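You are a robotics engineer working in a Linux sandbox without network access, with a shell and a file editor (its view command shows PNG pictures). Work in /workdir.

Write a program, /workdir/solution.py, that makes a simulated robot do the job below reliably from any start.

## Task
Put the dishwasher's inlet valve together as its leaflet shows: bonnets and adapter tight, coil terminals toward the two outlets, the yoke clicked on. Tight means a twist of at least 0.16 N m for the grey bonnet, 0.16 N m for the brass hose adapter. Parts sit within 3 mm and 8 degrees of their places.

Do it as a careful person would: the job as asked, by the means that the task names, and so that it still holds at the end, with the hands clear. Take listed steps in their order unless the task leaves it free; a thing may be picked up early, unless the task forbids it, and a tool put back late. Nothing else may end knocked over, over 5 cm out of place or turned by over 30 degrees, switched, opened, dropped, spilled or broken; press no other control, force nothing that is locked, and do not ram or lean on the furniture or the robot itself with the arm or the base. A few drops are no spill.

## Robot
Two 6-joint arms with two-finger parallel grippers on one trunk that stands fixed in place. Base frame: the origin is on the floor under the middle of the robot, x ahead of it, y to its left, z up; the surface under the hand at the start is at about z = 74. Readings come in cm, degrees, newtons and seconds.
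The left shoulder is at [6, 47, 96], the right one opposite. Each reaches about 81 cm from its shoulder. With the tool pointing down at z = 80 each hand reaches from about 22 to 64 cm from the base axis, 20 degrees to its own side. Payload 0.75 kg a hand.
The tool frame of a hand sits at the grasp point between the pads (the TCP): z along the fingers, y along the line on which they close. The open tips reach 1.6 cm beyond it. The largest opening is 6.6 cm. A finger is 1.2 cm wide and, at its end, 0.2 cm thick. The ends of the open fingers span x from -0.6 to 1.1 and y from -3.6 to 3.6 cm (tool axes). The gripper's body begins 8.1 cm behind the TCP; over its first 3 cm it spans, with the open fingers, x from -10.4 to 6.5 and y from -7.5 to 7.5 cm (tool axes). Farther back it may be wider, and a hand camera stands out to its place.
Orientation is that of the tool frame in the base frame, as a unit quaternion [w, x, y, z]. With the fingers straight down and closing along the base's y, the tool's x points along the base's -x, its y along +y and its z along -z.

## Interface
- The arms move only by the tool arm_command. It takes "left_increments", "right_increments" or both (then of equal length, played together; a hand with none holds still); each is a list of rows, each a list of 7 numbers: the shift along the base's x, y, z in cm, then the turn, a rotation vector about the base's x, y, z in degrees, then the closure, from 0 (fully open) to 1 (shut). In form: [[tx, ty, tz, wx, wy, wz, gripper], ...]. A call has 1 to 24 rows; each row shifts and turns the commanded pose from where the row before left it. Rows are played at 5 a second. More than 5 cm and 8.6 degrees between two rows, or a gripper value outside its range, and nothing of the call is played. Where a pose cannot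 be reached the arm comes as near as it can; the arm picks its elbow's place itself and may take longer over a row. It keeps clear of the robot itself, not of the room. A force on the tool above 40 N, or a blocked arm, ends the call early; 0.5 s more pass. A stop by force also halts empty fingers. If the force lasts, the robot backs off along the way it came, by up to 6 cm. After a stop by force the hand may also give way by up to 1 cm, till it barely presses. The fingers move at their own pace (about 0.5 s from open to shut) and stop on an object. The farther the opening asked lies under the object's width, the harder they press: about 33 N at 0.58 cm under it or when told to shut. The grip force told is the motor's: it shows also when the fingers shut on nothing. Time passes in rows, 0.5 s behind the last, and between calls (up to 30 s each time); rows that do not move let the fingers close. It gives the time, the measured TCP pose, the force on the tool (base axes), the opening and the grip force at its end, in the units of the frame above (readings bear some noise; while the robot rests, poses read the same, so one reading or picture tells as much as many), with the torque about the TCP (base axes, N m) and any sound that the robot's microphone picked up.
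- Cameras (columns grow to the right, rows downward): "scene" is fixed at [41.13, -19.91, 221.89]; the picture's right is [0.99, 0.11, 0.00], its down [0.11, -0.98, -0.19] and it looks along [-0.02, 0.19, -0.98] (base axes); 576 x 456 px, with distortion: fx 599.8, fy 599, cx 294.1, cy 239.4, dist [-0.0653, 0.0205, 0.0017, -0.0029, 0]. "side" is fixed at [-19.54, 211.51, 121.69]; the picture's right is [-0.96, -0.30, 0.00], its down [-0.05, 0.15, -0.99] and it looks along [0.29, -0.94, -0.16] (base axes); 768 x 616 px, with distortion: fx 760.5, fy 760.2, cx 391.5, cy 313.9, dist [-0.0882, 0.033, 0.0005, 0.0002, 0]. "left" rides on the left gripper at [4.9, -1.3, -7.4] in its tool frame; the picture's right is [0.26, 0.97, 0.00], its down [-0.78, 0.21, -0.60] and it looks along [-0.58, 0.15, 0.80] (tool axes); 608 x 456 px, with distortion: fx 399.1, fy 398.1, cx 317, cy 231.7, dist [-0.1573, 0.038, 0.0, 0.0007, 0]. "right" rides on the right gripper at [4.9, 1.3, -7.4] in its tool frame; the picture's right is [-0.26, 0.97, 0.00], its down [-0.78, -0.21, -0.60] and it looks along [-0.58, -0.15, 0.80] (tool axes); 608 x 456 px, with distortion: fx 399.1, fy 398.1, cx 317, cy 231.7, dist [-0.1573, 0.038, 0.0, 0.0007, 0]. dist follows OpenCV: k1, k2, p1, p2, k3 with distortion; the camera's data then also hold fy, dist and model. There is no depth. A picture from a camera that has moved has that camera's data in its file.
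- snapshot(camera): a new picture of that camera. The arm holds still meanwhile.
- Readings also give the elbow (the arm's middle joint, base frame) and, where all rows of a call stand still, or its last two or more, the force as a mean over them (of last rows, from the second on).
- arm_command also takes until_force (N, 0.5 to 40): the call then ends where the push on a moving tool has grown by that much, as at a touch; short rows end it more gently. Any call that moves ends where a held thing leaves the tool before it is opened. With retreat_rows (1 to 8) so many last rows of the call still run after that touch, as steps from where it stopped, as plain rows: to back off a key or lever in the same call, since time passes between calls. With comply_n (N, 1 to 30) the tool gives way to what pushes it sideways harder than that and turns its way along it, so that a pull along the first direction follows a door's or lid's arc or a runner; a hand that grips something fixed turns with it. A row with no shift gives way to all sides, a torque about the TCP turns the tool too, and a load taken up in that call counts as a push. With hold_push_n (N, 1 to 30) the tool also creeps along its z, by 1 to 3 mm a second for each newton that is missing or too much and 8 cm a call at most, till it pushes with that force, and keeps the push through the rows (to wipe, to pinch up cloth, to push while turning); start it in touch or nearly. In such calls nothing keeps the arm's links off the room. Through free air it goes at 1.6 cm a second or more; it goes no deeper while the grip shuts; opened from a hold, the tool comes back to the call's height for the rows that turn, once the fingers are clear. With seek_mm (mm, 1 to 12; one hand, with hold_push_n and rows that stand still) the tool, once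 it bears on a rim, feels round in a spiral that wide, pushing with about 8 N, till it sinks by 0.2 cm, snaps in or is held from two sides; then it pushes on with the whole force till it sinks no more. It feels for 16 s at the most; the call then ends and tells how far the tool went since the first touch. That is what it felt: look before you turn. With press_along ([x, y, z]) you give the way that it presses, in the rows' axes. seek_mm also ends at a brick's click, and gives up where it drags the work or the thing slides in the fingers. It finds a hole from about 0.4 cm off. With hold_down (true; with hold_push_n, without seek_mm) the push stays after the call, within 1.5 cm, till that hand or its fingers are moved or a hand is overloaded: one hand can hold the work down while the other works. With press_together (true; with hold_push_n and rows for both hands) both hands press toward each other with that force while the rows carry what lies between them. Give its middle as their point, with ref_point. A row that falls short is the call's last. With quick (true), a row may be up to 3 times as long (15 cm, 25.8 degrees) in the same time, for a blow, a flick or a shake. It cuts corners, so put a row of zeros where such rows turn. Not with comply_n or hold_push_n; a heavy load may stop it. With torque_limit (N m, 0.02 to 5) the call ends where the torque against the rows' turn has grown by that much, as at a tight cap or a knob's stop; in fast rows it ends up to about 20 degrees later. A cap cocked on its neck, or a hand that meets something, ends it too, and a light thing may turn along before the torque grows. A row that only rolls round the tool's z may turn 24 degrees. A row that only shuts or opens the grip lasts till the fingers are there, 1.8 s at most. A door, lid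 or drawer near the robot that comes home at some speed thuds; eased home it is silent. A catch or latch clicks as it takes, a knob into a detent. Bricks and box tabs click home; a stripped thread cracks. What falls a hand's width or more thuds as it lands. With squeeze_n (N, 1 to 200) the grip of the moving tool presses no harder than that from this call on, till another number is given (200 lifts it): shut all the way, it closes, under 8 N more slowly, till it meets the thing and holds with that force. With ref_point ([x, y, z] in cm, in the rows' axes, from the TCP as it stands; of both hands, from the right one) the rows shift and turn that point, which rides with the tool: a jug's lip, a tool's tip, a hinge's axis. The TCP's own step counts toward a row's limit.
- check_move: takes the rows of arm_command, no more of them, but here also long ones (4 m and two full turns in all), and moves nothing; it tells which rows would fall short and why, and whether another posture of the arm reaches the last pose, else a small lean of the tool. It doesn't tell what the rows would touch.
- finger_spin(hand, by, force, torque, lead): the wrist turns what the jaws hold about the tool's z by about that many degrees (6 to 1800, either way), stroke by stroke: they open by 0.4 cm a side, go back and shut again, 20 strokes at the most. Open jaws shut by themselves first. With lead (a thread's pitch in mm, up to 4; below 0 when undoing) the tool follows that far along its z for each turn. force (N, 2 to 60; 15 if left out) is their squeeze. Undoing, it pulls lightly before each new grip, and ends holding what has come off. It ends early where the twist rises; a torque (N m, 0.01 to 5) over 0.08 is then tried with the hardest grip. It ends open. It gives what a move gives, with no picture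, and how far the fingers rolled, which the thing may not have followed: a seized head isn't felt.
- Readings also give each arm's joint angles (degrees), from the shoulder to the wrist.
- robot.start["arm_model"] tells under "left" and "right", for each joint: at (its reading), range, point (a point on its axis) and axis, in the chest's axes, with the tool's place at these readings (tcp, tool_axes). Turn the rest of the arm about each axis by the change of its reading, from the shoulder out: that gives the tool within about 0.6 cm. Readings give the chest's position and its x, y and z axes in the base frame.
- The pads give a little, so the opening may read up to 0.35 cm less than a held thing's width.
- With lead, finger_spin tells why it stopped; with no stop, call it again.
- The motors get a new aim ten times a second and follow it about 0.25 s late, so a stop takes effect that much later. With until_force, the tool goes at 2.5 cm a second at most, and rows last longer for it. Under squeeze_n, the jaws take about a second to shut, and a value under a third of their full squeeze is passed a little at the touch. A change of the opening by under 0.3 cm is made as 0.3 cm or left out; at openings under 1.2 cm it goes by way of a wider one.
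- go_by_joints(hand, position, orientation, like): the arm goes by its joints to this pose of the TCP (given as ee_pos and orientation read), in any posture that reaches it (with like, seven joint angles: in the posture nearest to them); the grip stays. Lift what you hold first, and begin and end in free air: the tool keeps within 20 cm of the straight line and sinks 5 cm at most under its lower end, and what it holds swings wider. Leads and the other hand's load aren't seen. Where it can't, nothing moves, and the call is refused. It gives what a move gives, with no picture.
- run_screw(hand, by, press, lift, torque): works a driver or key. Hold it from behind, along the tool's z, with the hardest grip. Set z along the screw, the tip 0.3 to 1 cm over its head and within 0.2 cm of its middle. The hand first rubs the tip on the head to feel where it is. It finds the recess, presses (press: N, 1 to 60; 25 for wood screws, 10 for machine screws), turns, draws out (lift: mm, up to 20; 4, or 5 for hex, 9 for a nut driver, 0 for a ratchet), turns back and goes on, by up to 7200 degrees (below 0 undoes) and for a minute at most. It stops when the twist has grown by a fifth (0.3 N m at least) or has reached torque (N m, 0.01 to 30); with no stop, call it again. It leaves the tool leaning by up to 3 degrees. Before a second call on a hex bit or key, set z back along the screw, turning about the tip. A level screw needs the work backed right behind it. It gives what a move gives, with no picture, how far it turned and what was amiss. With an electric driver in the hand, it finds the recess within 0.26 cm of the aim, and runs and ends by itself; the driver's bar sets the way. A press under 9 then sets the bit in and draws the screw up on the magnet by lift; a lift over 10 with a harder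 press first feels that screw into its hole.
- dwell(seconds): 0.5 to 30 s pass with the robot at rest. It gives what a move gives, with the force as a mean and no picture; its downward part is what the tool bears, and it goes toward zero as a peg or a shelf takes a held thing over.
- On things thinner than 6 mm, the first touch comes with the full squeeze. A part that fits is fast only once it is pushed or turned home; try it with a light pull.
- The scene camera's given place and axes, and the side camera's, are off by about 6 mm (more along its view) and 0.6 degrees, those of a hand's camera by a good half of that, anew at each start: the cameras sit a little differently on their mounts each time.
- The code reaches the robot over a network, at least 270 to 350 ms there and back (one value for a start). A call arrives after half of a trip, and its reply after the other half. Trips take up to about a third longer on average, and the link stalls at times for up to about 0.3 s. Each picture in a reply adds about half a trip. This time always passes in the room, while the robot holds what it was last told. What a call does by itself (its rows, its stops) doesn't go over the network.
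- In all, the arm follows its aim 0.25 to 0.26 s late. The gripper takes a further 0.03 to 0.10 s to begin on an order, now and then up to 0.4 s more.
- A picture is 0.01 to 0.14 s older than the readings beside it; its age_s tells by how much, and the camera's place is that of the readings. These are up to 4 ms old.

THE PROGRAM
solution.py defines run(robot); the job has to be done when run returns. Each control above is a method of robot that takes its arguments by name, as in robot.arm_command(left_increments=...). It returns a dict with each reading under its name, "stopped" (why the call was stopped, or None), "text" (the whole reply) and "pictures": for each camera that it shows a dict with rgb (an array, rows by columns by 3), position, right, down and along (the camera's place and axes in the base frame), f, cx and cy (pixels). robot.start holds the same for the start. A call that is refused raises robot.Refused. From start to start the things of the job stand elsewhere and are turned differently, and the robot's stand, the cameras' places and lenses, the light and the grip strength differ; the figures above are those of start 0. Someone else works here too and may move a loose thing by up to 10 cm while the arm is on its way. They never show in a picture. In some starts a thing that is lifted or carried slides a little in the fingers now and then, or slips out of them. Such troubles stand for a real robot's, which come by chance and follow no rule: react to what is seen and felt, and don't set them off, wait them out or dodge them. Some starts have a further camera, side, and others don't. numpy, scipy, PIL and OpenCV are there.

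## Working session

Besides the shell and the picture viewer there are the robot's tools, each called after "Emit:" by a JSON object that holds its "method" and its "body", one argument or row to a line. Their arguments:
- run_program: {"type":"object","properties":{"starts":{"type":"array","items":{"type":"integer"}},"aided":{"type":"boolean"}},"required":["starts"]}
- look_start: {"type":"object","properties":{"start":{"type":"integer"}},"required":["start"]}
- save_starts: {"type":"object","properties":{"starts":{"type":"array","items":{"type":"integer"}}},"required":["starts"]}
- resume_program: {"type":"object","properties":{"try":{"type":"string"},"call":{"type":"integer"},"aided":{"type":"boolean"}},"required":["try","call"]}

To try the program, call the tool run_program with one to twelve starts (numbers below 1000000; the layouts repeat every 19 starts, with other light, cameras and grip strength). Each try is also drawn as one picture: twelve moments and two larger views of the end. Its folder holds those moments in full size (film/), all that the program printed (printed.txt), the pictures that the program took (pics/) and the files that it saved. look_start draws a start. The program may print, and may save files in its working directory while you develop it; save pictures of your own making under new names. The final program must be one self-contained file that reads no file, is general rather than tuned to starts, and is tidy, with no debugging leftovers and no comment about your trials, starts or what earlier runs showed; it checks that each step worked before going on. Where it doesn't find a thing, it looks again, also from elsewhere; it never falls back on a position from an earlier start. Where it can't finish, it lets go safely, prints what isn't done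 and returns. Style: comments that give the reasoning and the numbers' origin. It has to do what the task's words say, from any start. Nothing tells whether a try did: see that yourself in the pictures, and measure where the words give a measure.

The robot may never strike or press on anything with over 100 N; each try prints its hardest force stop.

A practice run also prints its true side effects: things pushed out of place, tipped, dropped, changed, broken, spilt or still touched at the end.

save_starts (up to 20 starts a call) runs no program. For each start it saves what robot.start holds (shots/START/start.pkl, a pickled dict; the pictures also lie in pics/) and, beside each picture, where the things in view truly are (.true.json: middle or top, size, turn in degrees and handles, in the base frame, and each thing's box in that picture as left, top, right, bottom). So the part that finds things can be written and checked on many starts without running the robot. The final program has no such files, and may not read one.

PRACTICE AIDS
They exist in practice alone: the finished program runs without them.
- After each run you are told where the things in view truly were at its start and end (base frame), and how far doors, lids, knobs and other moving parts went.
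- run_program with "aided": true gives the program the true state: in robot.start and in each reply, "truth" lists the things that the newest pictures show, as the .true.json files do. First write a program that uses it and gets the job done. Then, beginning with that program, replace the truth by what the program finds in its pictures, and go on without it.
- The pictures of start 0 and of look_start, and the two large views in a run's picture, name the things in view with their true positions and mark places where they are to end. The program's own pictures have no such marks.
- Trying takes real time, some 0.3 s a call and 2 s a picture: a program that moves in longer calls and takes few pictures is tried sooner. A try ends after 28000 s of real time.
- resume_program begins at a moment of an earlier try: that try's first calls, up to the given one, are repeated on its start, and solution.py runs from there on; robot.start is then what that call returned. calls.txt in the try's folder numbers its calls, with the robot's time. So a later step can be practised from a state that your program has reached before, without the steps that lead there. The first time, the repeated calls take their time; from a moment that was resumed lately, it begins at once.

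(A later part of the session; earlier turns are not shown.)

```bash
cd /workdir && cat src/k_run.py src/j_job.py
```

```text
# ----------------------------------------------------------------------------
# The job: one action at a time, each chosen by how things stand
# ----------------------------------------------------------------------------
# The job is given up after so many setbacks in one step, or after so many seconds (it takes about 3000).
PATIENCE, TIME_LIMIT = 12, 7500


class Job:
    def __init__(self, bench):
        self.bench, self.body = bench, bench.body
        self.finder, self.planner = Finder(bench), Planner(bench)
        self.hands = Hands(bench, self.planner)
        self.steps = leaflet_steps()
        self.missing = set()  # lost things that were searched for in vain
        self.attempts = 0     # to insert the held part from its present grasp

    @property
    def undone(self):
        return [seat for seat in self.steps if not seat.done]

    def advance(self, seat):
        bench = self.bench
        loose = [thing for thing in bench.things if not any(other.part is thing for other in self.steps)]
        spares = [thing for thing in loose if thing.kind is seat.kind]
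        strays = [thing for thing in loose if thing.parent is self.body and not thing.lost]
        lost = [thing for thing in bench.things if thing.lost and thing not in self.missing]
        if self.body.lost:
            self.relocate(self.body, seat)
        elif bench.carrier:
            self.deliver(bench.carrier, seat)
        elif lost:
            self.relocate(lost[0], seat)
        elif strays:
            self.fetch(self.planner.next_grasp(strays, seat))
        elif not self.planner.body_is_handy:
            self.move_body()
        elif seat.part:
            self.finish(seat)
        elif all(part.lost for part in spares):
            self.missing -= set(spares)
            raise Trouble(f"the {seat.kind.name} is nowhere to be seen")
        else:
            self.fetch(self.planner.next_grasp([part for part in spares if not part.lost], seat))

    def fetch(self, choice):
        cost, *hold = choice
        if cost == np.inf:
            raise NoWay("no hand can take the next part")
        self.attempts = 0
        self.hands.take(*hold)
        hold[0].lift(2.0)

    def deliver(self, arm, seat):
        """Puts the held part into its seat, or else down."""
        part, spin = arm.held, None
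        part.lost = self.bench.check(Shot(arm), part) is False
        if part.kind is seat.kind and not (seat.part or part.lost) and self.attempts < 2 and self.planner.body_is_handy:
            spin = self.planner.fit_option(arm, seat, part, inv(part.local), arm.width + 0.1)[1]
        if spin is None:
            self.planner.setbacks += 0.3
            return self.hands.set_down(arm)
        self.attempts += 1
        self.hands.insert(arm, seat, spin)
        plumb = angle_between(arm.pose[:3, 2], -Z) < 4 and norm((arm.pose - part.pose)[:2, 3]) < 0.45
        if plumb and arm is self.planner.worker and (seat.kind.screws or seat.kind is YOKE):
            arm.held = None
            seat.take_in(part, self.body)
            return self.finish(seat)
        self.hands.let_go(arm)
        seat.take_in(part, self.body)
        self.bench.look(arm, self.body, part)

    def finish(self, seat):
        """Makes a part fast in its seat, or makes sure that it sits there well; if it doesn't, it is fitted anew."""
        part = seat.part
        if seat.kind.screws:
            self.hands.screw(seat)
        elif seat.kind is YOKE:
            self.hands.click(seat)
        elif not (part.seen and seat.holds(part.local) or self.inspect(part) and seat.holds(part.local)):
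            seat.part = None
            raise Trouble(f"the {seat.kind.name} doesn't sit well")
        seat.done, self.planner.setbacks = True, 0

    def inspect(self, part):
        """Looks at a part in the valve from two new sides. False if it is missed and never seen."""
        found = []
        for _ in range(2):
            shot = self.finder.shoot(part.middle, 18)
            self.bench.check(shot, self.body)
            found.append(self.bench.check(shot, part))
        return True in found or False not in found

    def relocate(self, thing, next_seat):
        """Looks for a lost thing, first in its seat if it has been fitted."""
        own = next((seat for seat in self.steps if seat.part is thing), None)
        seat = own or next_seat
        if own and self.inspect(thing):
            thing.lost = False
        elif self.finder.search(thing, seat):
            if own:
                seat.part, seat.done = None, False
            if thing.parent is self.body and thing.kind is seat.kind and not seat.part and seat.holds(thing.local):
                seat.take_in(thing, self.body)
        elif own:
            thing.lost = False  # it is nowhere else, so it was the light that hid it
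        elif thing is self.body:
            raise Trouble("the valve body is nowhere to be seen")
        else:
            self.missing.add(thing)

    def move_body(self):
        """Slides the body to where a hand can screw on it, or first takes a part out of its way."""
        handle = next((seat.part for seat in self.steps if seat.kind is ADAPTER and seat.part), self.body)
        arm, grasp, width, path, in_the_way = self.planner.body_move(handle)
        if in_the_way:
            self.planner.reserved = path
            self.fetch(self.planner.relay(in_the_way))
        else:
            self.hands.slide_body(arm, handle, grasp, width, path[-1])
            self.planner.setbacks += 0.3

    def recover(self):
        """Gets the hands clear of whatever they were at; a held part stays in the fingers."""
        for arm in self.bench.arms.values():
            if not arm.held and arm.closure == 1:
                arm.open(arm.width + GAP)
            if self.bench.clearance(arm.pose, arm.width, arm.held) < 2.5:
                arm.lift(4.0)

    def leave(self):
        """Empties the hands, if need be on the spot, and takes them away."""
        for put_down in (self.hands.set_down, self.hands.set_down, self.hands.put_down_here):
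            if arm := self.bench.carrier:
                attempt(arm.robot, lambda: put_down(arm))
        self.bench.park()


def attempt(robot, action):
    """Runs an action. True if it went as planned; otherwise what went wrong is printed."""
    try:
        action()
    except (Trouble, robot.Refused) as trouble:
        print(f"Setback: {trouble}.")
        return False
    return True


def surveyed_bench(robot):
    """The bench with its things found, or None. A survey that doesn't hold together is begun afresh."""
    for _ in range(3):
        bench = Bench(robot)
        if attempt(robot, Finder(bench).survey):
            return bench
        attempt(robot, bench.park)
    return None


def run(robot):
    bench = surveyed_bench(robot)
    if bench is None:
        print("Not done: nothing is assembled, as the valve body and its leaflet weren't made out.")
        return
    job = Job(bench)
    while job.undone and job.planner.setbacks < PATIENCE and bench.clock < TIME_LIMIT:
        if not attempt(robot, lambda: job.advance(job.undone[0])):
            job.planner.setbacks += 1
            attempt(robot, job.recover)
    attempt(robot, job.leave)
    if job.undone:
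        print("Not done:", ", ".join(seat.kind.name for seat in job.undone))
    else:
        print("The valve is put together.")


# ----------------------------------------------------------------------------
# Handling parts
# ----------------------------------------------------------------------------
PITCH = 0.2   # of both threads
TWIST = 0.22  # N m: the 0.16 that is asked for, and twice the scatter of the torque reading


def likeliest_centre(struck):
    """Where a seat is likeliest to be, from where it is seen, once a part has struck its rim at some places.

    The pictures are good to about 0.6 mm, and a part finds its way in from about 0.8 mm off.
    """
    spots = np.mgrid[-10:11, -10:11].reshape(2, -1).T * 0.02
    odds = np.exp(-np.sum(spots ** 2, 1) / (2 * 0.06 ** 2))
    for place in struck:
        odds *= 1 - np.exp(-(np.linalg.norm(spots - place, axis=1) / 0.08) ** 4)
    return spots[odds.argmax()]


class Hands:
    """The single motions of the job."""

    def __init__(self, bench, planner):
        self.bench, self.body, self.planner = bench, bench.body, planner

    def descend(self, arm, goal, gate, tolerance, *focus, spare=0.0):
        """Takes aim `gate` cm over the pose that `goal` gives, checks by eye, and comes down to it in one stroke.

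        If it feels nothing there, it goes on by `spare` cm. Returns how far over the pose it ends.
        """
        for attempt in range(6):
            if apply(goal(), HAND_POINTS)[:, 2].min() < TABLE:
                raise Trouble(f"the {arm.name} hand would come down on the table")
            arm.aim(shift(z=gate) @ goal(), tolerance * (1 + attempt / 5))
            self.bench.look(arm, *focus)
            miss = arm.miss(shift(z=gate) @ goal())
            if norm(miss[:2]) < tolerance * (1.5 + attempt / 4) and abs(miss[2]) < 0.3:
                break
        arm.stroke(gate - miss[2])
        # The elbow's friction may hold the hand some millimetres short; a touch reads 5 N or more.
        if (short := spare - arm.miss(goal())[2]) > 0.2 and arm.force[2] < 4.5:
            arm.bear_down(min(short, 1.0))
        return -arm.miss(goal())[2]

    def gate(self, tool, width, held=None):
        """The least height over a pose at which a hand that is still a little off touches nothing."""
        points = hand_points(round(float(width), 1))
        if held is not None:
            points = np.r_[points, apply(held.local, held.kind.points[::3])]
        points = apply(tool, points)
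        return next((height for height in np.arange(0.8, 5, 0.4) if self.bench.gap(points + height * Z, [held]) > 0.7), 5)

    def grip(self, arm, part, grasp, width, squeeze):
        """Closes the fingers on a part, with the tool at `grasp` in the part's frame."""
        focus = [self.body, part] if part.parent is self.body else [part]

        def goal():
            return shift(z=0.1) @ part.pose @ grasp  # the arm settles by 1 mm as the fingers shut

        self.bench.park(busy=arm)
        gate = self.gate(goal(), width)
        self.bench.travel(arm, shift(z=gate + STROKE) @ goal())
        arm.open(width + GAP)
        self.bench.look(arm, *focus)
        if self.descend(arm, goal, gate, 0.1, *focus) > 0.4:
            raise Trouble(f"the fingers didn't get down to the {part.kind.name}")
        if norm((arm.pose - goal())[:3, 3]) > 0.2:
            arm.aim(goal(), 0.1)
        arm.shut(squeeze)
        if not -0.45 < arm.width - width < 0.25:
            part.lost = True
            raise Trouble(f"the fingers didn't close squarely on the {part.kind.name}")

    def take(self, arm, part, grasp, width):
        self.grip(arm, part, grasp, width, part.kind.squeeze)
        if part.kind.round:
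            # A round part's own turn is arbitrary: from here on its y is the closing axis, as in the grasps.
            part.local = part.local @ turn((heading(grasp[:3, 1]) - 90) * Z)
        arm.sounds = ""
        part.attach(arm.tool)
        part.loosen((0.06, 0.3, 0.05, 2, 1, 2))
        arm.held = part
        self.centre_in_hand(arm, part, apply(grasp, PAD) * (0, 0, 1))

    def centre_in_hand(self, arm, part, point):
        """The pads have centred the part between them and squared it up."""
        closing = part.local[1, :3]
        axis = np.round(closing) if abs(closing).max() > 0.9 else closing
        squared = pose(rotation=swing(part.local[:3, :3] @ axis, Y))
        pivot = apply(part.local, point)
        centred = pose(pivot * (1, 0, 1)) @ squared @ pose(-pivot) @ part.local
        information = np.zeros((6, 6))
        information[:3, :3] = np.outer(axis, axis) / 0.02 ** 2
        information[3:, 3:] = (np.eye(3) - np.outer(axis, axis)) / 0.7 ** 2
        self.bench.belief.update(part, arm.tool, centred, information)

    def let_go(self, arm):
        """Opens the fingers a little and draws them up. What they held stays where it is."""
        if arm.held:
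            arm.held.attach(None)
        arm.held = None
        arm.open(arm.width + GAP)
        arm.lift(4.0)

    def set_down(self, arm):
        """Puts the held part on the table, in the handiest place and stance that its grasp allows."""
        part, width = arm.held, arm.width + 0.1
        _, stance, rest = self.planner.place_option(arm, part, inv(part.local), width, *self.planner.spots(part))
        if stance is None:
            raise NoWay(f"there is no room for the {part.kind.name}")

        def goal():
            return shift(z=-0.05) @ stance @ inv(part.local)

        gate = self.gate(goal(), width, part)
        self.bench.travel(arm, shift(z=gate + STROKE) @ goal())
        self.bench.look(arm, part)
        self.descend(arm, goal, gate, 0.2, part)
        moved = (part.pose - stance)[:2, 3]
        self.let_go(arm)
        self.planner.reserved = self.planner.reserved[:0]
        if not part.lost:
            part.put(shift(*moved) @ rest, 0.4 + 0.04 * angle_between(stance[:3, 2], rest[:3, 2]))
            self.bench.face(arm, part.middle)
            self.bench.look(arm, part)

    def put_down_here(self, arm):
        """Lowers the held part till it touches what is under it, and lets it go."""
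        height = apply(arm.held.pose, arm.held.kind.points)[:, 2].min() - TABLE
        arm.play([np.r_[0, 0, -0.4, 0, 0, 0]] * (int(height / 0.4) + 1), until_force=10)
        self.let_go(arm)

    def slide_body(self, arm, handle, grasp, width, place):
        self.grip(arm, handle, grasp, width, 200)
        hold = inv(self.body.pose) @ arm.pose
        # A hair's lift keeps the arm's sag from pressing the body onto the table.
        arm.slide(shift(z=0.2) @ place @ hold, 0.5)
        place = arm.pose @ inv(hold)
        self.body.put(shift(*place[:2, 3], TABLE) @ turn(heading(place[:3, 0]) * Z), 1.0)
        self.let_go(arm)
        self.bench.face(arm, self.body.middle, 22)
        self.bench.look(arm, self.body)

    def insert(self, arm, seat, spin):
        """Brings the held part into its seat, down to where it can be let go or screwed."""
        part, body, screws, struck = arm.held, self.body, seat.kind.screws, []

        def tool_at(height):
            return body.pose @ shift(*(seat.at + likeliest_centre(struck)), height) @ spin @ inv(part.local)

        self.bench.travel(arm, tool_at(seat.gates[0] + STROKE))
        self.bench.look(arm, body, part)
        for gate, end in zip(seat.gates, seat.gates[1:]):
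            if self.descend(arm, lambda: tool_at(end), gate - end, 0.1, body, part) > 1:
                part.loosen(part.slack())
                raise Trouble(f"the {part.kind.name} didn't pass over what is in its seat")
        # The seats leave half a millimetre of room, which is also the arm's scatter, so a stroke may end on the rim.
        # Pressed and turned there, a part would get cocked: it has to be down on its thread first.
        end = seat.free - 0.2 if screws else seat.free
        while len(struck) < 4:
            self.descend(arm, lambda: tool_at(end), seat.gates[-1] - end, 0.04, body, part, spare=0 if screws else 0.4)
            if screws:
                self.bench.look(arm, part)  # once the thread has caught it, lifting it would lift the body too
            place = (inv(body.pose) @ part.pose)[:3, 3]
            if place[2] < seat.mouth - 0.13:
                return
            struck.append(place[:2] - seat.at)
            # A part that strikes a rim may shove the body, or shift between the fingers.
            body.loosen(body.rest_sigma(0.05, body.local))
            part.loosen(part.slack())
            arm.slide(shift(z=STROKE) @ tool_at(seat.gates[-1]))
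            self.bench.look(arm, body, part)
        raise Trouble(f"the {part.kind.name} didn't enter its seat")

    def roll(self, arm, seat, idle, pull):
        """Turns the gripped part as far as the hand can roll, or till it is tight. Returns the twist reached.

        Pressing down lets friction on the mat hold the body against the twist, up to about 0.3 N m; beyond that
        the body turns along, which spares the thread. `idle` gathers the torques read while the thread runs
        free, which are mostly the wrist's own friction.
        """
        twists = []
        while (room := JOINT_HIGH[5] - 10 - arm.joints[5]) > 8 and len(twists) < 5:
            axis, start = joint_frames(arm.shoulder, arm.joints)[-1][:3, 2], arm.joints[5]
            # The last turn before the seat goes in short calls, so that the body isn't swung far.
            free_run = 0 if twists else (seat.free - seat.home) / PITCH * 360 - 70 - seat.turned
            count = int(np.clip(min(room, free_run) / 4, 2, 21))
            rows = [np.r_[pull / 3, 0, 0, 0]] * 3 + [np.r_[0, 0, 0, 4 * axis]] * count
            stopped = arm.play(rows, hold_push_n=seat.kind.screws[2], torque_limit=0.12 if count > 2 else 0.5)
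            reading, pull = float(arm.torque @ -axis), 0 * pull
            twist = reading - np.median(idle or [0.12])
            seat.turned += arm.joints[5] - start
            if twist > TWIST and twists:
                return twist
            if stopped or twist > 0.08:
                twists.append(twist)
            else:
                twists.clear()
                idle.append(reading)
        return np.mean(twists[-3:]) if len(twists) > 3 else 0.0

    def screw_grasp(self, arm, part):
        """The grasp on the roll axis, with the hand rolled as far back as it goes."""
        height, width, _ = part.kind.screws
        upright = pose(apply(part.pose, (0, 0, height))) @ DOWN @ shift(0, 0, 0.6 - TIP)
        back = JOINT_LOW[5] + 10 - arm.tool.joints_for(upright)[5]
        return inv(part.pose) @ upright @ turn(back * Z), width

    def screw(self, seat):
        arm, part, idle = self.planner.worker, seat.part, []
        # The press bends the arm outward by about 4 mm at each stroke, and the body would creep away with it.
        station = part.middle - 0.4 * toward(heading(part.middle - arm.shoulder))
        for _ in range(9):  # five or six strokes should do
            if arm.closure < 1:
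                self.grip(arm, part, *self.screw_grasp(arm, part), 200)
            else:
                arm.shut(200)
            turned, pull = seat.turned, (station - part.middle) * (1, 1, 0)
            twist = self.roll(arm, seat, idle, unit(pull) * min(norm(pull), 1.0))
            sunk = min(PITCH * (seat.turned - turned) / 360, part.local[2, 3] - seat.home)
            part.local = shift(z=-sunk) @ part.local
            part.loosen((0, 0, 0.05, 0, 0, 0))
            self.body.loosen(np.multiply((0.25, 0.25, 0, 0, 0, 1.5), 3 if twist else 1), part.middle)
            self.let_go(arm)
            self.bench.look(arm, self.body, part)
            if twist > 0.2 and part.local[2, 3] < seat.home + 0.25:
                return
        seat.part = None  # it runs beside its thread, so it is taken off and fitted anew
        raise Trouble(f"the {part.kind.name} doesn't get tight")

    def click(self, seat):
        """Presses the yoke down, harder and harder, till its catches click."""
        arm = self.planner.worker
        if arm.closure < 1:
            _, arm, *hold = self.planner.direct([seat.part], seat)
            self.grip(arm, *hold, 200)

        def clicked():
            return "snap" in arm.sounds or "click" in arm.sounds

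        for press in (12, 21, 30):
            if not clicked():
                arm.play([np.zeros(6)] * 12, hold_push_n=press, press_along=[0, 0, -1])
        if not clicked():
            arm.play([np.r_[0, 0, -0.15, 0, 0, 0]] * 20, until_force=38)
        self.let_go(arm)
        self.body.loosen((0.25, 0.25, 0, 0, 0, 1.5))
        self.bench.look(arm, self.body, seat.part)
        if not clicked():
            raise Trouble("the yoke didn't click")
```

```bash
cd /workdir && cat src/g_bench.py src/e_parts.py
```

```text
# ----------------------------------------------------------------------------
# What stands on the bench, and keeping track of it
# ----------------------------------------------------------------------------
TABLE = 74.0
PLATFORM = (18.5, 84.5)  # x of its front and z of its top, each with the arm's own margin of 1.3 cm
DOWN = turn(180 * Y)
ANY_LEAFLET = (leaflet_shape(200), shift(54, 0, TABLE))  # it stands behind the parts, at the edge of the reach


class Thing(Link):
    def __init__(self, belief, kind):
        super().__init__(belief, None, shift(40, 5, TABLE), np.zeros(6))
        self.kind, self.shape = kind, kind.shape
        self.lost, self.seen = True, False
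        self.haunts = []  # poses from which it had to be moved, as it couldn't be fitted from there

    def put(self, place, doubt):
        """Declares the thing to be resting on the table, within about `doubt` cm of a place."""
        self.reset(None, place, self.rest_sigma(doubt, place))
        self.lost = False

    def lodge(self, body, place):
        """Declares the thing to be in or on the valve, at a place in the body's frame."""
        self.parent, self.lost, self.seen = body, False, False
        self.reset(body, place, self.slack())

    def rest_sigma(self, doubt, place):
        spins = not self.kind.round or abs(place[2, 2]) < 0.9
        level = (0.01, 0.1, 0.1) if self.kind is BODY else (0.025, 0.4, 0.4)
        return np.array([doubt, doubt, *level, min(doubt * 40 / self.kind.size, 8) if spins else 0.1])

    def slack(self):
        """How it is apt to stray unnoticed, in its parent's axes: in the hand, in the valve or on the table."""
        if isinstance(self.parent, Tool):
            return np.array([0.06, 0.01, 0.1, 0.5, 2.5, 0.5])
        if self.parent:
            return np.array([0.04, 0.04, 0.1, 1, 1, 0.1 if self.kind.round else 2])
        return self.rest_sigma(0.1, self.local)

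    @property
    def pivot(self):
        return PAD if isinstance(self.parent, Tool) else apply(self.local, self.kind.middle)

    @property
    def middle(self):
        return apply(self.pose, self.kind.middle)


class Shot:
    """A picture with the readings that go with it, so that it can be used again once the arm is known better."""

    def __init__(self, arm):
        self.arm, self.picture = arm, arm.snapshot()
        self.joints, self.width = arm.joints, arm.width

    def chain(self):
        """The camera's chain as it stood then; with this, a shot can serve the filter as a reference."""
        tool = self.arm.tool
        now, tool.joints = tool.joints, self.joints
        result = self.arm.camera.chain()
        tool.joints = now
        return result

    @property
    def camera(self):
        return self.arm.tool.frames(self.joints)[-1] @ self.arm.camera.local

    def pixels(self, points):
        return self.picture.project(apply(inv(self.camera), points))

    def on_level(self, pixel, z):
        camera = self.camera
        ray = camera[:3, :3] @ self.picture.rays(pixel)
        return camera[:3, 3] + ray * (z - camera[2, 3]) / ray[2]

    def in_front(self, solids):
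        """The fingers and other solids (shape, place), in the camera's frame."""
        back = inv(self.camera)
        return [(finger_shape(round(self.width, 1)), inv(self.arm.camera.local))] + [
            (shape, back @ place) for shape, place in solids]

    def faces(self, points):
        """Which points are near enough, and seen steeply enough, for things there to be made out."""
        camera = self.camera
        rays = points - camera[:3, 3]
        distance = np.linalg.norm(rays, axis=-1)
        return (distance < 45) & (-rays[..., 2] > 0.6 * distance) & (rays @ camera[:3, 2] > 0.6 * distance)

    def sees(self, points, solids=(), margin=3):
        """Which points are in the picture and not hidden."""
        local = apply(inv(self.camera), points)
        seen = (local[..., 2] > 1) & self.picture.inside(self.picture.project(local), margin)
        for shape, place in self.in_front(solids):
            seen[seen] = ~shape.hides(inv(place)[:3, 3], apply(inv(place), local[seen]))
        return seen


class Bench:
    def __init__(self, robot):
        self.belief = Belief()
        self.arms = {name: Arm(robot, name, self.belief) for name in SHOULDERS}
        # In the order of searching: what is plain to see comes first and is then masked.
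        self.things = [Thing(self.belief, kind) for kind in (
            BODY, ORANGE_COIL, BLUE_COIL, ADAPTER, STRAINER, RESTRICTOR, DIAPHRAGM, DIAPHRAGM, BLOCK, YOKE,
            BONNET, BONNET, PLUNGER, PLUNGER)]
        self.body = self.things[0]
        self.leaflets = []  # (shape, place)

    @property
    def present(self):
        return [thing for thing in self.things if not thing.lost and not (thing.parent is self.body and self.body.lost)]

    @property
    def clock(self):
        return max(arm.reply["t"] for arm in self.arms.values())

    @property
    def carrier(self):
        return next((arm for arm in self.arms.values() if arm.held), None)

    def nearest_arm(self, point):
        return min(self.arms.values(), key=lambda arm: norm(arm.shoulder - point))

    def solids(self, thing=None):
        """Shapes and places of all that may hide a thing."""
        return [(other.shape, other.pose) for other in self.present if other is not thing]

    def measure(self, shot, thing, slack):
        """Matches a thing near its expected place, allowing it to have strayed by `slack` (sigmas in its parent)."""
        place = self.belief.relation(thing, shot)[0]
        cov = 2 * self.belief.spread(thing, shot) + thing.in_own_axes(slack) + reading_noise(place)
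        return match(shot.picture, thing.shape, place, cov, shot.in_front(self.solids(thing)))

    def check(self, shot, thing):
        """Corrects a thing's place by a picture. True if it is there, False if it isn't, None if it can't be told."""
        slack = strayed = thing.slack()
        expected = self.belief.relation(thing, shot)[0]
        seen = self.measure(shot, thing, slack)
        if seen.in_view < 0.2:
            return None
        # What is in the hand can't be mistaken for anything else, so it is sought farther afield.
        for factor in (5, 14) if thing is shot.arm.held else (5,):
            if seen.support < 0.62:
                wider = self.measure(shot, thing, factor * slack)
                # Among many places one may fit by chance, so a long jump takes stronger evidence.
                if wider.support > seen.support + (0.12 if norm((wider.place - expected)[:3, 3]) < 0.85 else 0.25):
                    seen, strayed = wider, 0.6 * factor * slack
        # In the valve, the rims around a seat lend support even to a part that isn't there.
        if seen.support < (0.42 if thing.parent is self.body else thing.kind.least_support):
            return None if seen.in_view < 0.45 else False
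        if self.belief.surprise(thing, shot, seen.place, seen.information) > 3.5:
            thing.loosen(2 * strayed)
        self.belief.update(thing, shot, seen.place, seen.information)
        thing.seen = True
        return True

    def expect(self, shot, *focus):
        """Corrects the places of some things by a picture; each has to be about where it should."""
        for thing in focus:
            if not thing.lost and self.check(shot, thing) is False:
                thing.lost = True
                raise Trouble(f"the {thing.kind.name} isn't where it should be")

    def look(self, arm, *focus):
        self.expect(Shot(arm), *focus)

    def frontier(self, points):
        """How far each point is from the robot's own platform and from the leaflets, or from where they may stand."""
        platform = np.linalg.norm((points[:, ::2] - PLATFORM).clip(min=0), axis=1)
        return np.min([platform, *(shape.distance(apply(inv(place), points))
                                   for shape, place in self.leaflets or [ANY_LEAFLET])], 0)

    def gap(self, points, ignore=()):
        """The least distance of some points from the leaflet and the things."""
        least = self.frontier(points).min()
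        for thing in self.present:
            if thing not in ignore:
                local = apply(inv(thing.pose), points)
                local = local[np.linalg.norm(local, axis=1) < thing.kind.size + 3]
                if len(local):
                    least = min(least, thing.shape.distance(local).min())
        return least

    def clearance(self, tool, width, held=None):
        """The least distance of a hand, and of what it holds, from the table, the leaflet and the things."""
        points = hand_points(round(float(width), 1))
        if held is not None:
            points = np.r_[points, apply(held.local, held.kind.points[::3])]
        points = apply(tool, points)
        return min(points[:, 2].min() - TABLE, self.gap(points, [held]))

    def route(self, arm, goal):
        """Corners of a path, in joint angles, over whatever stands between a hand and a pose; None if there is none."""
        start, last = arm.pose, arm.tool.joints_for(goal)
        if joint_room(last) < 0:
            return None
        ends = [(tool[:3, 3], self.clearance(tool, arm.width, arm.held)) for tool in (start, goal)]
        for rise, inward in ((0, 0), (1.5, 0), (3, 0), (5, 0), (5, 2), (8, 0), (8, 3), (12, 4), (17, 6), (12, 12)):
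            # Drawing the hand in keeps it within reach and off the leaflet.
            over = [pose(rise * Z - inward * toward(heading(tool[:3, 3] - arm.shoulder))) @ tool
                    for tool in (start, goal)]
            corners = [arm.joints, *np.clip(arm.tool.joints_for(np.array(over)), JOINT_LOW, JOINT_HIGH), last]
            tools = (arm.tool.frames(joints)[-1] for joints in arm.paced(corners, 1.5))
            # 2 cm covers the sag of the arm; near its ends a path needn't be clearer than they are.
            if all(self.clearance(tool, arm.width, arm.held)
                   >= min(2.0, *(gap - 0.2 + 0.3 * norm(tool[:2, 3] - end[:2]) for end, gap in ends)) for tool in tools):
                return corners
        return None

    def travel(self, arm, goal):
        corners = self.route(arm, goal)
        if corners is None:
            raise NoWay(f"the {arm.name} arm has no clear way")
        arm.follow(arm.paced(corners, 2.2 if arm.held else 3.2))
        # What the arm's model misses changes with its posture.
        arm.tool.base.loosen((0.01, 0.01, 0.01, 0.02, 0.02, 0.02))

    def face(self, arm, point, distance=18.0, earlier=()):
        """Takes a hand's camera to where it looks down on a point, if it can from another side than `earlier`.

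        Returns the direction in which the camera then stands from the point.
        """
        spot = apply(arm.camera.local, distance * unit((0, -0.2, 1)))  # in the picture, just above the fingers
        outward = pose(point) @ turn(heading(point - arm.shoulder) * Z)
        tools = np.array([outward @ turn(-tilt * Y) @ DOWN @ turn(roll * Z) @ pose(-spot)
                          for tilt in (-15, 0, 15, 30, 45) for roll in range(0, 360, 30)])
        joints = arm.tool.joints_for(tools)
        sides = ((tools @ arm.camera.local)[:, :3, 3] - point) / distance
        # A slanting view shows a thing's height as well as its place.
        costs = 0.1 * np.abs(joints - arm.joints).sum(1) + 200 * np.abs(sides[:, 2] - sides[:, 2].clip(0.8, 0.9))
        costs += sum(100 * (0.7 - np.linalg.norm(sides - side, axis=1)).clip(min=0) for side in earlier)
        width = arm.width if arm.held else WIDEST
        for index, in cheapest(np.where(joint_room(joints) > 3, costs, np.inf)):
            if self.clearance(tools[index], width, arm.held) > 2 and self.route(arm, tools[index]):
                self.travel(arm, tools[index])
                if arm.closure and not arm.held:
                    arm.open(width)
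                return sides[index]
        raise NoWay(f"the {arm.name} hand has nowhere to look from")

    def park(self, busy=None):
        """Sends the arms, but for a busy one, to their own sides."""
        for arm in self.arms.values():
            if arm is not busy and norm((arm.pose - parking(arm))[:3, 3]) > 6:
                self.travel(arm, parking(arm))


def parking(arm):
    return pose(arm.shoulder * (0, 1.07, 0) + (32, 0, 102)) @ DOWN


# ----------------------------------------------------------------------------
# The parts, as measured in calibrated hand-camera pictures. A part's frame has
# its origin under its middle and z up as it stands in the valve. The body's
# origin lies between the two seats, with the outlets toward -y.
# ----------------------------------------------------------------------------
INLET, SEATS = (0.0, 5.4), ((-3.0, 0.0), (3.0, 0.0))
LEAFLET_WIDTH = 42.0
PLATE_TOP, SEAT_FLOOR, SEAT_RIM, INLET_RIM = 0.3, 2.83, 3.4, 5.0


def body_shape():
    s = Shape()
    s.block((-6.2, -2.6, 0), (6.2, 7.4, PLATE_TOP))
    s.frame((-6.2, -2.6), (6.2, 7.4), PLATE_TOP)
    s.block((-3, -1.07, 0), (3, 1.07, 1.86))
    s.block((-0.97, 0, 0), (0.97, 5.4, 1.87))
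    for side, seat in zip((-1, 1), SEATS):
        for y in (-1.4, 6.0):
            s.ring(0.275, PLATE_TOP, shift(5.2 * side, y))
        s.line((-3, 1.07 * side, 1.86), (3, 1.07 * side, 1.86), weight=0.5)
        s.line((0.97 * side, 1.07, 1.87), (0.97 * side, 5.4, 1.87), weight=0.5)
        at = shift(*seat)
        s.lathe([(1.79, PLATE_TOP, 1), (1.79, 2.2, 0), (1.6, SEAT_FLOOR, 0)], at=at)
        s.tube(1.28, 1.6, SEAT_FLOOR - 0.1, SEAT_RIM, at)
        s.wall(1.72, 2.5, 1.72, 3.3, at)
        s.ring(1.6, SEAT_RIM, at)
        s.ring(1.28, SEAT_RIM, at)
        s.ring(0.385, SEAT_FLOOR, at, weight=2)
        s.lathe([(0.6, 1.8, 0), (0.6, 3.4, 0), (0.55, 4.4, 0), (0.5, 4.71, 1)], at=at @ shift(z=1.23) @ turn(90 * X))
    at = shift(*INLET)
    s.lathe([(1.44, PLATE_TOP, 1), (1.44, 2.5, 0)], at=at)
    s.tube(1.01, 1.26, 2.4, INLET_RIM, at)
    s.wall(1.33, 3.8, 1.33, 4.9, at)
    s.ring(1.26, INLET_RIM, at)
    s.ring(1.01, INLET_RIM, at)
    return s.done()


def restrictor_shape():
    s = Shape(0.15)
    s.lathe([(0.95, 0.08, 1), (0.95, 1.21, 1)])
    s.ring(0.235, 1.31, weight=2)
    return s.done()


def strainer_shape():
    s = Shape(0.15)
    s.lathe([(0.96, 0.08, 1), (0.96, 2.0, 1)])
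    s.ring(0.735, 2.0)
    return s.done()


def adapter_shape():
    s = Shape(0.2)
    s.lathe([(1.72, 0.1, 1), (1.72, 2.13, 0.5)], bore=1.36)
    s.lathe([(1.55, 1.9, 0), (1.55, 2.15, 0), (1.55, 2.5, 1), (0.69, 2.9, 0), (0.69, 3.85, 0.5)])
    s.ring(0.55, 3.85)
    s.ring(1.36, 0.0)
    return s.done()


def diaphragm_shape():
    s = Shape(0.15)
    s.lathe([(1.2, 0.1, 0), (1.2, 0.15, 1), (1.2, 0.2, 0)])
    s.tube(0, 1.1, 0, 0.3)
    s.tube(0, 0.94, 0, 0.6)
    s.lathe([(0.945, 0.4, 1), (0.945, 1.6, 1)], bore=0.66)
    s.ring(0.66, 1.6)
    return s.done()


def plunger_shape():
    s = Shape(0.15)
    # The polished wall mirrors the table and often fades into it; the spring on top always glints.
    for radius, z0, z1, wall, rims in ((0.595, 0.08, 3.15, 0.3, (0.3, 0.1)), (0.33, 3.2, 3.92, 1.5, (0, 2))):
        s.tube(0, radius, z0, z1)
        s.wall(radius, z0, radius, z1, weight=wall)
        for z, weight in zip((z0, z1), rims):
            s.ring(radius, z, weight=weight)
    return s.done()


def bonnet_shape():
    s = Shape(0.2)
    s.lathe([(2.115, 0.05, 1), (2.115, 1.95, 1)], bore=1.73)
    s.ring(1.73, 0.0)
    s.tube(0.7, 2.115, 1.3, 1.95)
    s.lathe([(0.945, 2.0, 0.3), (0.945, 5.9, 1)])
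    return s.done()


def coil_shape():
    s = Shape(0.2)
    s.box((-1.82, -1.82, 0), (1.82, 1.82, 3), corner=0.16)
    s.box((-1.11, -2.34, 1.3), (1.11, -1.7, 2.6), 0.5, 0.16)
    for side in (-1, 1):
        s.ring(1.035, 1.5 + 1.5 * side)
        # The terminals count most: but for them, a coil looks the same from the front and the back.
        x = 0.58 * side
        s.block((x - 0.04, -3.3, 1.69), (x + 0.04, -2.3, 2.29))
        s.line((x, -3.3, 1.69), (x, -3.3, 2.29), weight=5)
        for z in (1.69, 2.29):
            s.line((x, -2.5, z), (x, -3.3, z), weight=2.5)
        for y in (-1.1, 1.1):
            s.line((1.81 * side, y, 0.1), (1.81 * side, y, 2.9))
    return s.done()


def yoke_shape():
    s = Shape(0.2)
    s.box((-4.72, -1.5, 0), (4.72, 1.5, 0.78), corner=0.05)
    s.box((-1.09, -0.97, 0.78), (1.09, 0.97, 1.95), 0.5, 0.15, foot=False)
    for seat in SEATS:
        s.ring(1.02, 0.78, shift(*seat))
        s.ring(1.02, 0.0, shift(*seat))
    return s.done()


def block_shape():
    s = Shape(0.3)
    s.box((-4.03, -1.82, 0), (4.03, 1.82, 1.62), corner=0.1)
    for x in (-2.2, 2.2):
        s.ring(0.68, 1.62, shift(x))
    return s.done()


def leaflet_shape(width):
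    """The leaflet on its stand, from the middle of its foot line; it leans back along x."""
    s = Shape()
    s.frustum((-0.5, 20, -width / 2, width / 2, 0), (13, 15, -width / 2, width / 2, 27))
    return s.done()


# Ranges of hue, saturation and brightness, wide enough for the cameras' colour casts and for shade.
GREY = ((-30, 330), (0, 0.33), (0.3, 9))
COLOURS = {"diaphragm": ((-12, 15), (0.45, 1), (0, 9)), "orange coil": ((16, 33), (0.55, 1), (0, 9)),
           "plunger block": ((22, 39), (0.22, 0.68), (0.3, 9)), "adapter": ((33, 50), (0.62, 1), (0, 9)),
           "strainer": ((35, 58), (0.38, 1), (0, 9)), "restrictor": ((100, 150), (0.28, 1), (0, 9)),
           "blue coil": ((200, 235), (0.38, 1), (0, 9)), "yoke": ((-30, 330), (0, 0.45), (0, 0.62))}


class Kind:
    """A kind of part.

    grips: where the fingers may take it, as (point, closing axis or None for any radius, width); the first
    is the one for fitting it. rests: how else than upright it can lie, as (rotation vector, moves to right it).
    turns: how many turns about z look alike. lean: the tilt from which it safely rocks back upright when let go
    (half of what tips it). squeeze: newtons, light for thin plastic and rubber. screws: the height and the width
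    of the grip for screwing it, and the newtons to press it with. slant: how far from its axis the fingers may point
    as they fit it. least_support: the share of its outline that shows even in poor light.
    """

    def __init__(self, name, shape, grips=(), rests=(), turns=1, lean=0, squeeze=25, screws=None, slant=45,
                 least_support=0.38):
        self.name, self.shape, self.grips, self.slant = name, shape, grips, 0 if screws else slant
        self.colour = COLOURS.get(name, GREY)
        self.lean, self.squeeze, self.screws, self.least_support = lean, squeeze, screws, least_support
        self.round = turns > 2
        self.spins = np.array([turn(360 / turns * k * Z) for k in range(turns)])
        self.points = shape.creases[:, :3]
        self.middle = (self.points.min(0) + self.points.max(0)) / 2
        self.size = np.linalg.norm(self.points, axis=1).max()
        self.radius = np.linalg.norm(self.points - self.middle, axis=1).max()
        self.rests = [(self.standing(turn(vector)), moves) for vector, moves in [(0 * Z, 0), *rests]]

    def next_up(self, moves):
        """The part's own direction that should point up after the next of so many moves."""
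        return next(rest[2, :3] for rest, left in self.rests if left == moves - 1)

    def standing(self, tilt):
        """The part at a tilt, with its middle over the origin and its lowest point at z = 0."""
        tilted = tilt @ pose(-self.middle)
        return shift(z=-min(apply(tilted, self.points)[:, 2].min(), tilted[2, 3])) @ tilted


def round_kind(name, shape, grips, rests, **traits):
    return Kind(name, shape, [((0, 0, z), None, width) for z, width in grips],
                [(tilt * Y, 1 + (tilt == 180)) for tilt in rests], 24, **traits)


def coil_kind(name):
    # At the edge of the reach the hand must point away from the shoulder; it may then have to take two corners.
    corners = [((0, 0, 2.0), toward(angle), 5.0) for angle in (45, 135)]
    return Kind(name, coil_shape(), [((0, 0, 2.0), X, 3.62), ((0, 1.2, 1.5), Z, 3.0), *corners],
                [(-90 * X, 1), (180 * X, 2), (90 * Y, 2), (-90 * Y, 2)], lean=15)


BODY = Kind("valve body", body_shape(), [((*INLET, 4.0), toward(a), 2.66) for a in (90, 45, 135, 0)], squeeze=200)
RESTRICTOR = round_kind("restrictor", restrictor_shape(), [(1.1, 1.9), (0.65, 1.9)], (90, 180), lean=20, squeeze=12,
                        slant=30)
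STRAINER = round_kind("strainer", strainer_shape(), [(1.55, 1.92), (1.0, 1.92)], (90, 180), lean=15, squeeze=12)
ADAPTER = round_kind("adapter", adapter_shape(), [(1.4, 3.44)], (90,), lean=15, screws=(1.5, 3.44, 12))
DIAPHRAGM = round_kind("diaphragm", diaphragm_shape(), [(1.2, 1.89), (0.15, 2.4)], (100, 180), lean=20, squeeze=12)
PLUNGER = round_kind("plunger", plunger_shape(), [(2.4, 1.19), (1.6, 1.19)], (90,), squeeze=15, least_support=0.27)
BONNET = round_kind("bonnet", bonnet_shape(), [(4.3, 1.91), (3.3, 1.91), (1.1, 4.26)], (107,), lean=20,
                    screws=(2.65, 1.91, 15))
BLUE_COIL, ORANGE_COIL = coil_kind("blue coil"), coil_kind("orange coil")
YOKE = Kind("yoke", yoke_shape(),
            [((0, 0, 1.5), Y, 1.94), ((0, 0, 1.5), X, 2.18), ((0, 0, 0.39), Y, 3.0), ((3.0, 0.9, 0.39), Z, 0.78)],
            [(180 * X, 2), (90 * Y, 1), (90 * X, 1), (114 * X, 1)], 2, 15)
BLOCK = Kind("plunger block", block_shape(), turns=2)


class Seat:
    """A part's place in the valve. Heights are those of the part's underside over the table.

    gates: the heights just above each edge that it has to pass, where the hand takes aim. mouth: the last of
    these edges. free: where it is let go, or where its thread begins. home: where it ends.
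    """

    def __init__(self, kind, at, gates, mouth, free, home):
        self.kind, self.at, self.gates, self.mouth, self.free, self.home = kind, at, gates, mouth, free, home
        self.part, self.turned, self.done = None, 0.0, False

    def take_in(self, part, body):
        """Declares a part that has just been let go to be in this seat."""
        self.part, self.turned = part, 0.0
        part.lodge(body, shift(*self.at, self.free if self.kind.screws else self.home))

    def holds(self, place):
        """Whether a part at a place in the body is in this seat, well within the 3 mm and 8 degrees allowed.

        What is still to be screwed or pressed home need only be past the mouth.
        """
        top = self.mouth - 0.13 if self.kind.screws or self.kind is YOKE else self.home + 0.3
        askew = np.abs(wrap(heading(place[:3, 0]), 360 / len(self.kind.spins))) * (not self.kind.round)
        return norm(place[:2, 3] - self.at) < 0.25 and place[2, 3] < top and angle_between(place[:3, 2], Z) < 6 and askew < 5


def leaflet_steps():
    """The steps in the leaflet's order. Seen from the outlets, it has the blue coil on the left."""
    return [Seat(RESTRICTOR, INLET, [5.55], INLET_RIM, 4.55, 2.6),
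            Seat(STRAINER, INLET, [5.55], INLET_RIM, 4.15, 3.9),
            Seat(ADAPTER, INLET, [6.45], INLET_RIM, 4.8, 4.0),
            *(Seat(DIAPHRAGM, at, [3.95], SEAT_RIM, 2.9, 2.8) for at in SEATS),
            *(Seat(PLUNGER, at, [4.95], 4.4, 3.65, 3.6) for at in SEATS),
            *(Seat(BONNET, at, [8.15, 5.8], 3.5, 3.2, 2.6) for at in SEATS),
            *(Seat(kind, at, [9.2], 8.6, 4.75, 4.6) for kind, at in zip((BLUE_COIL, ORANGE_COIL), SEATS)),
            Seat(YOKE, (0.0, 0.0), [9.2], 8.6, 7.7, 7.6)]
```

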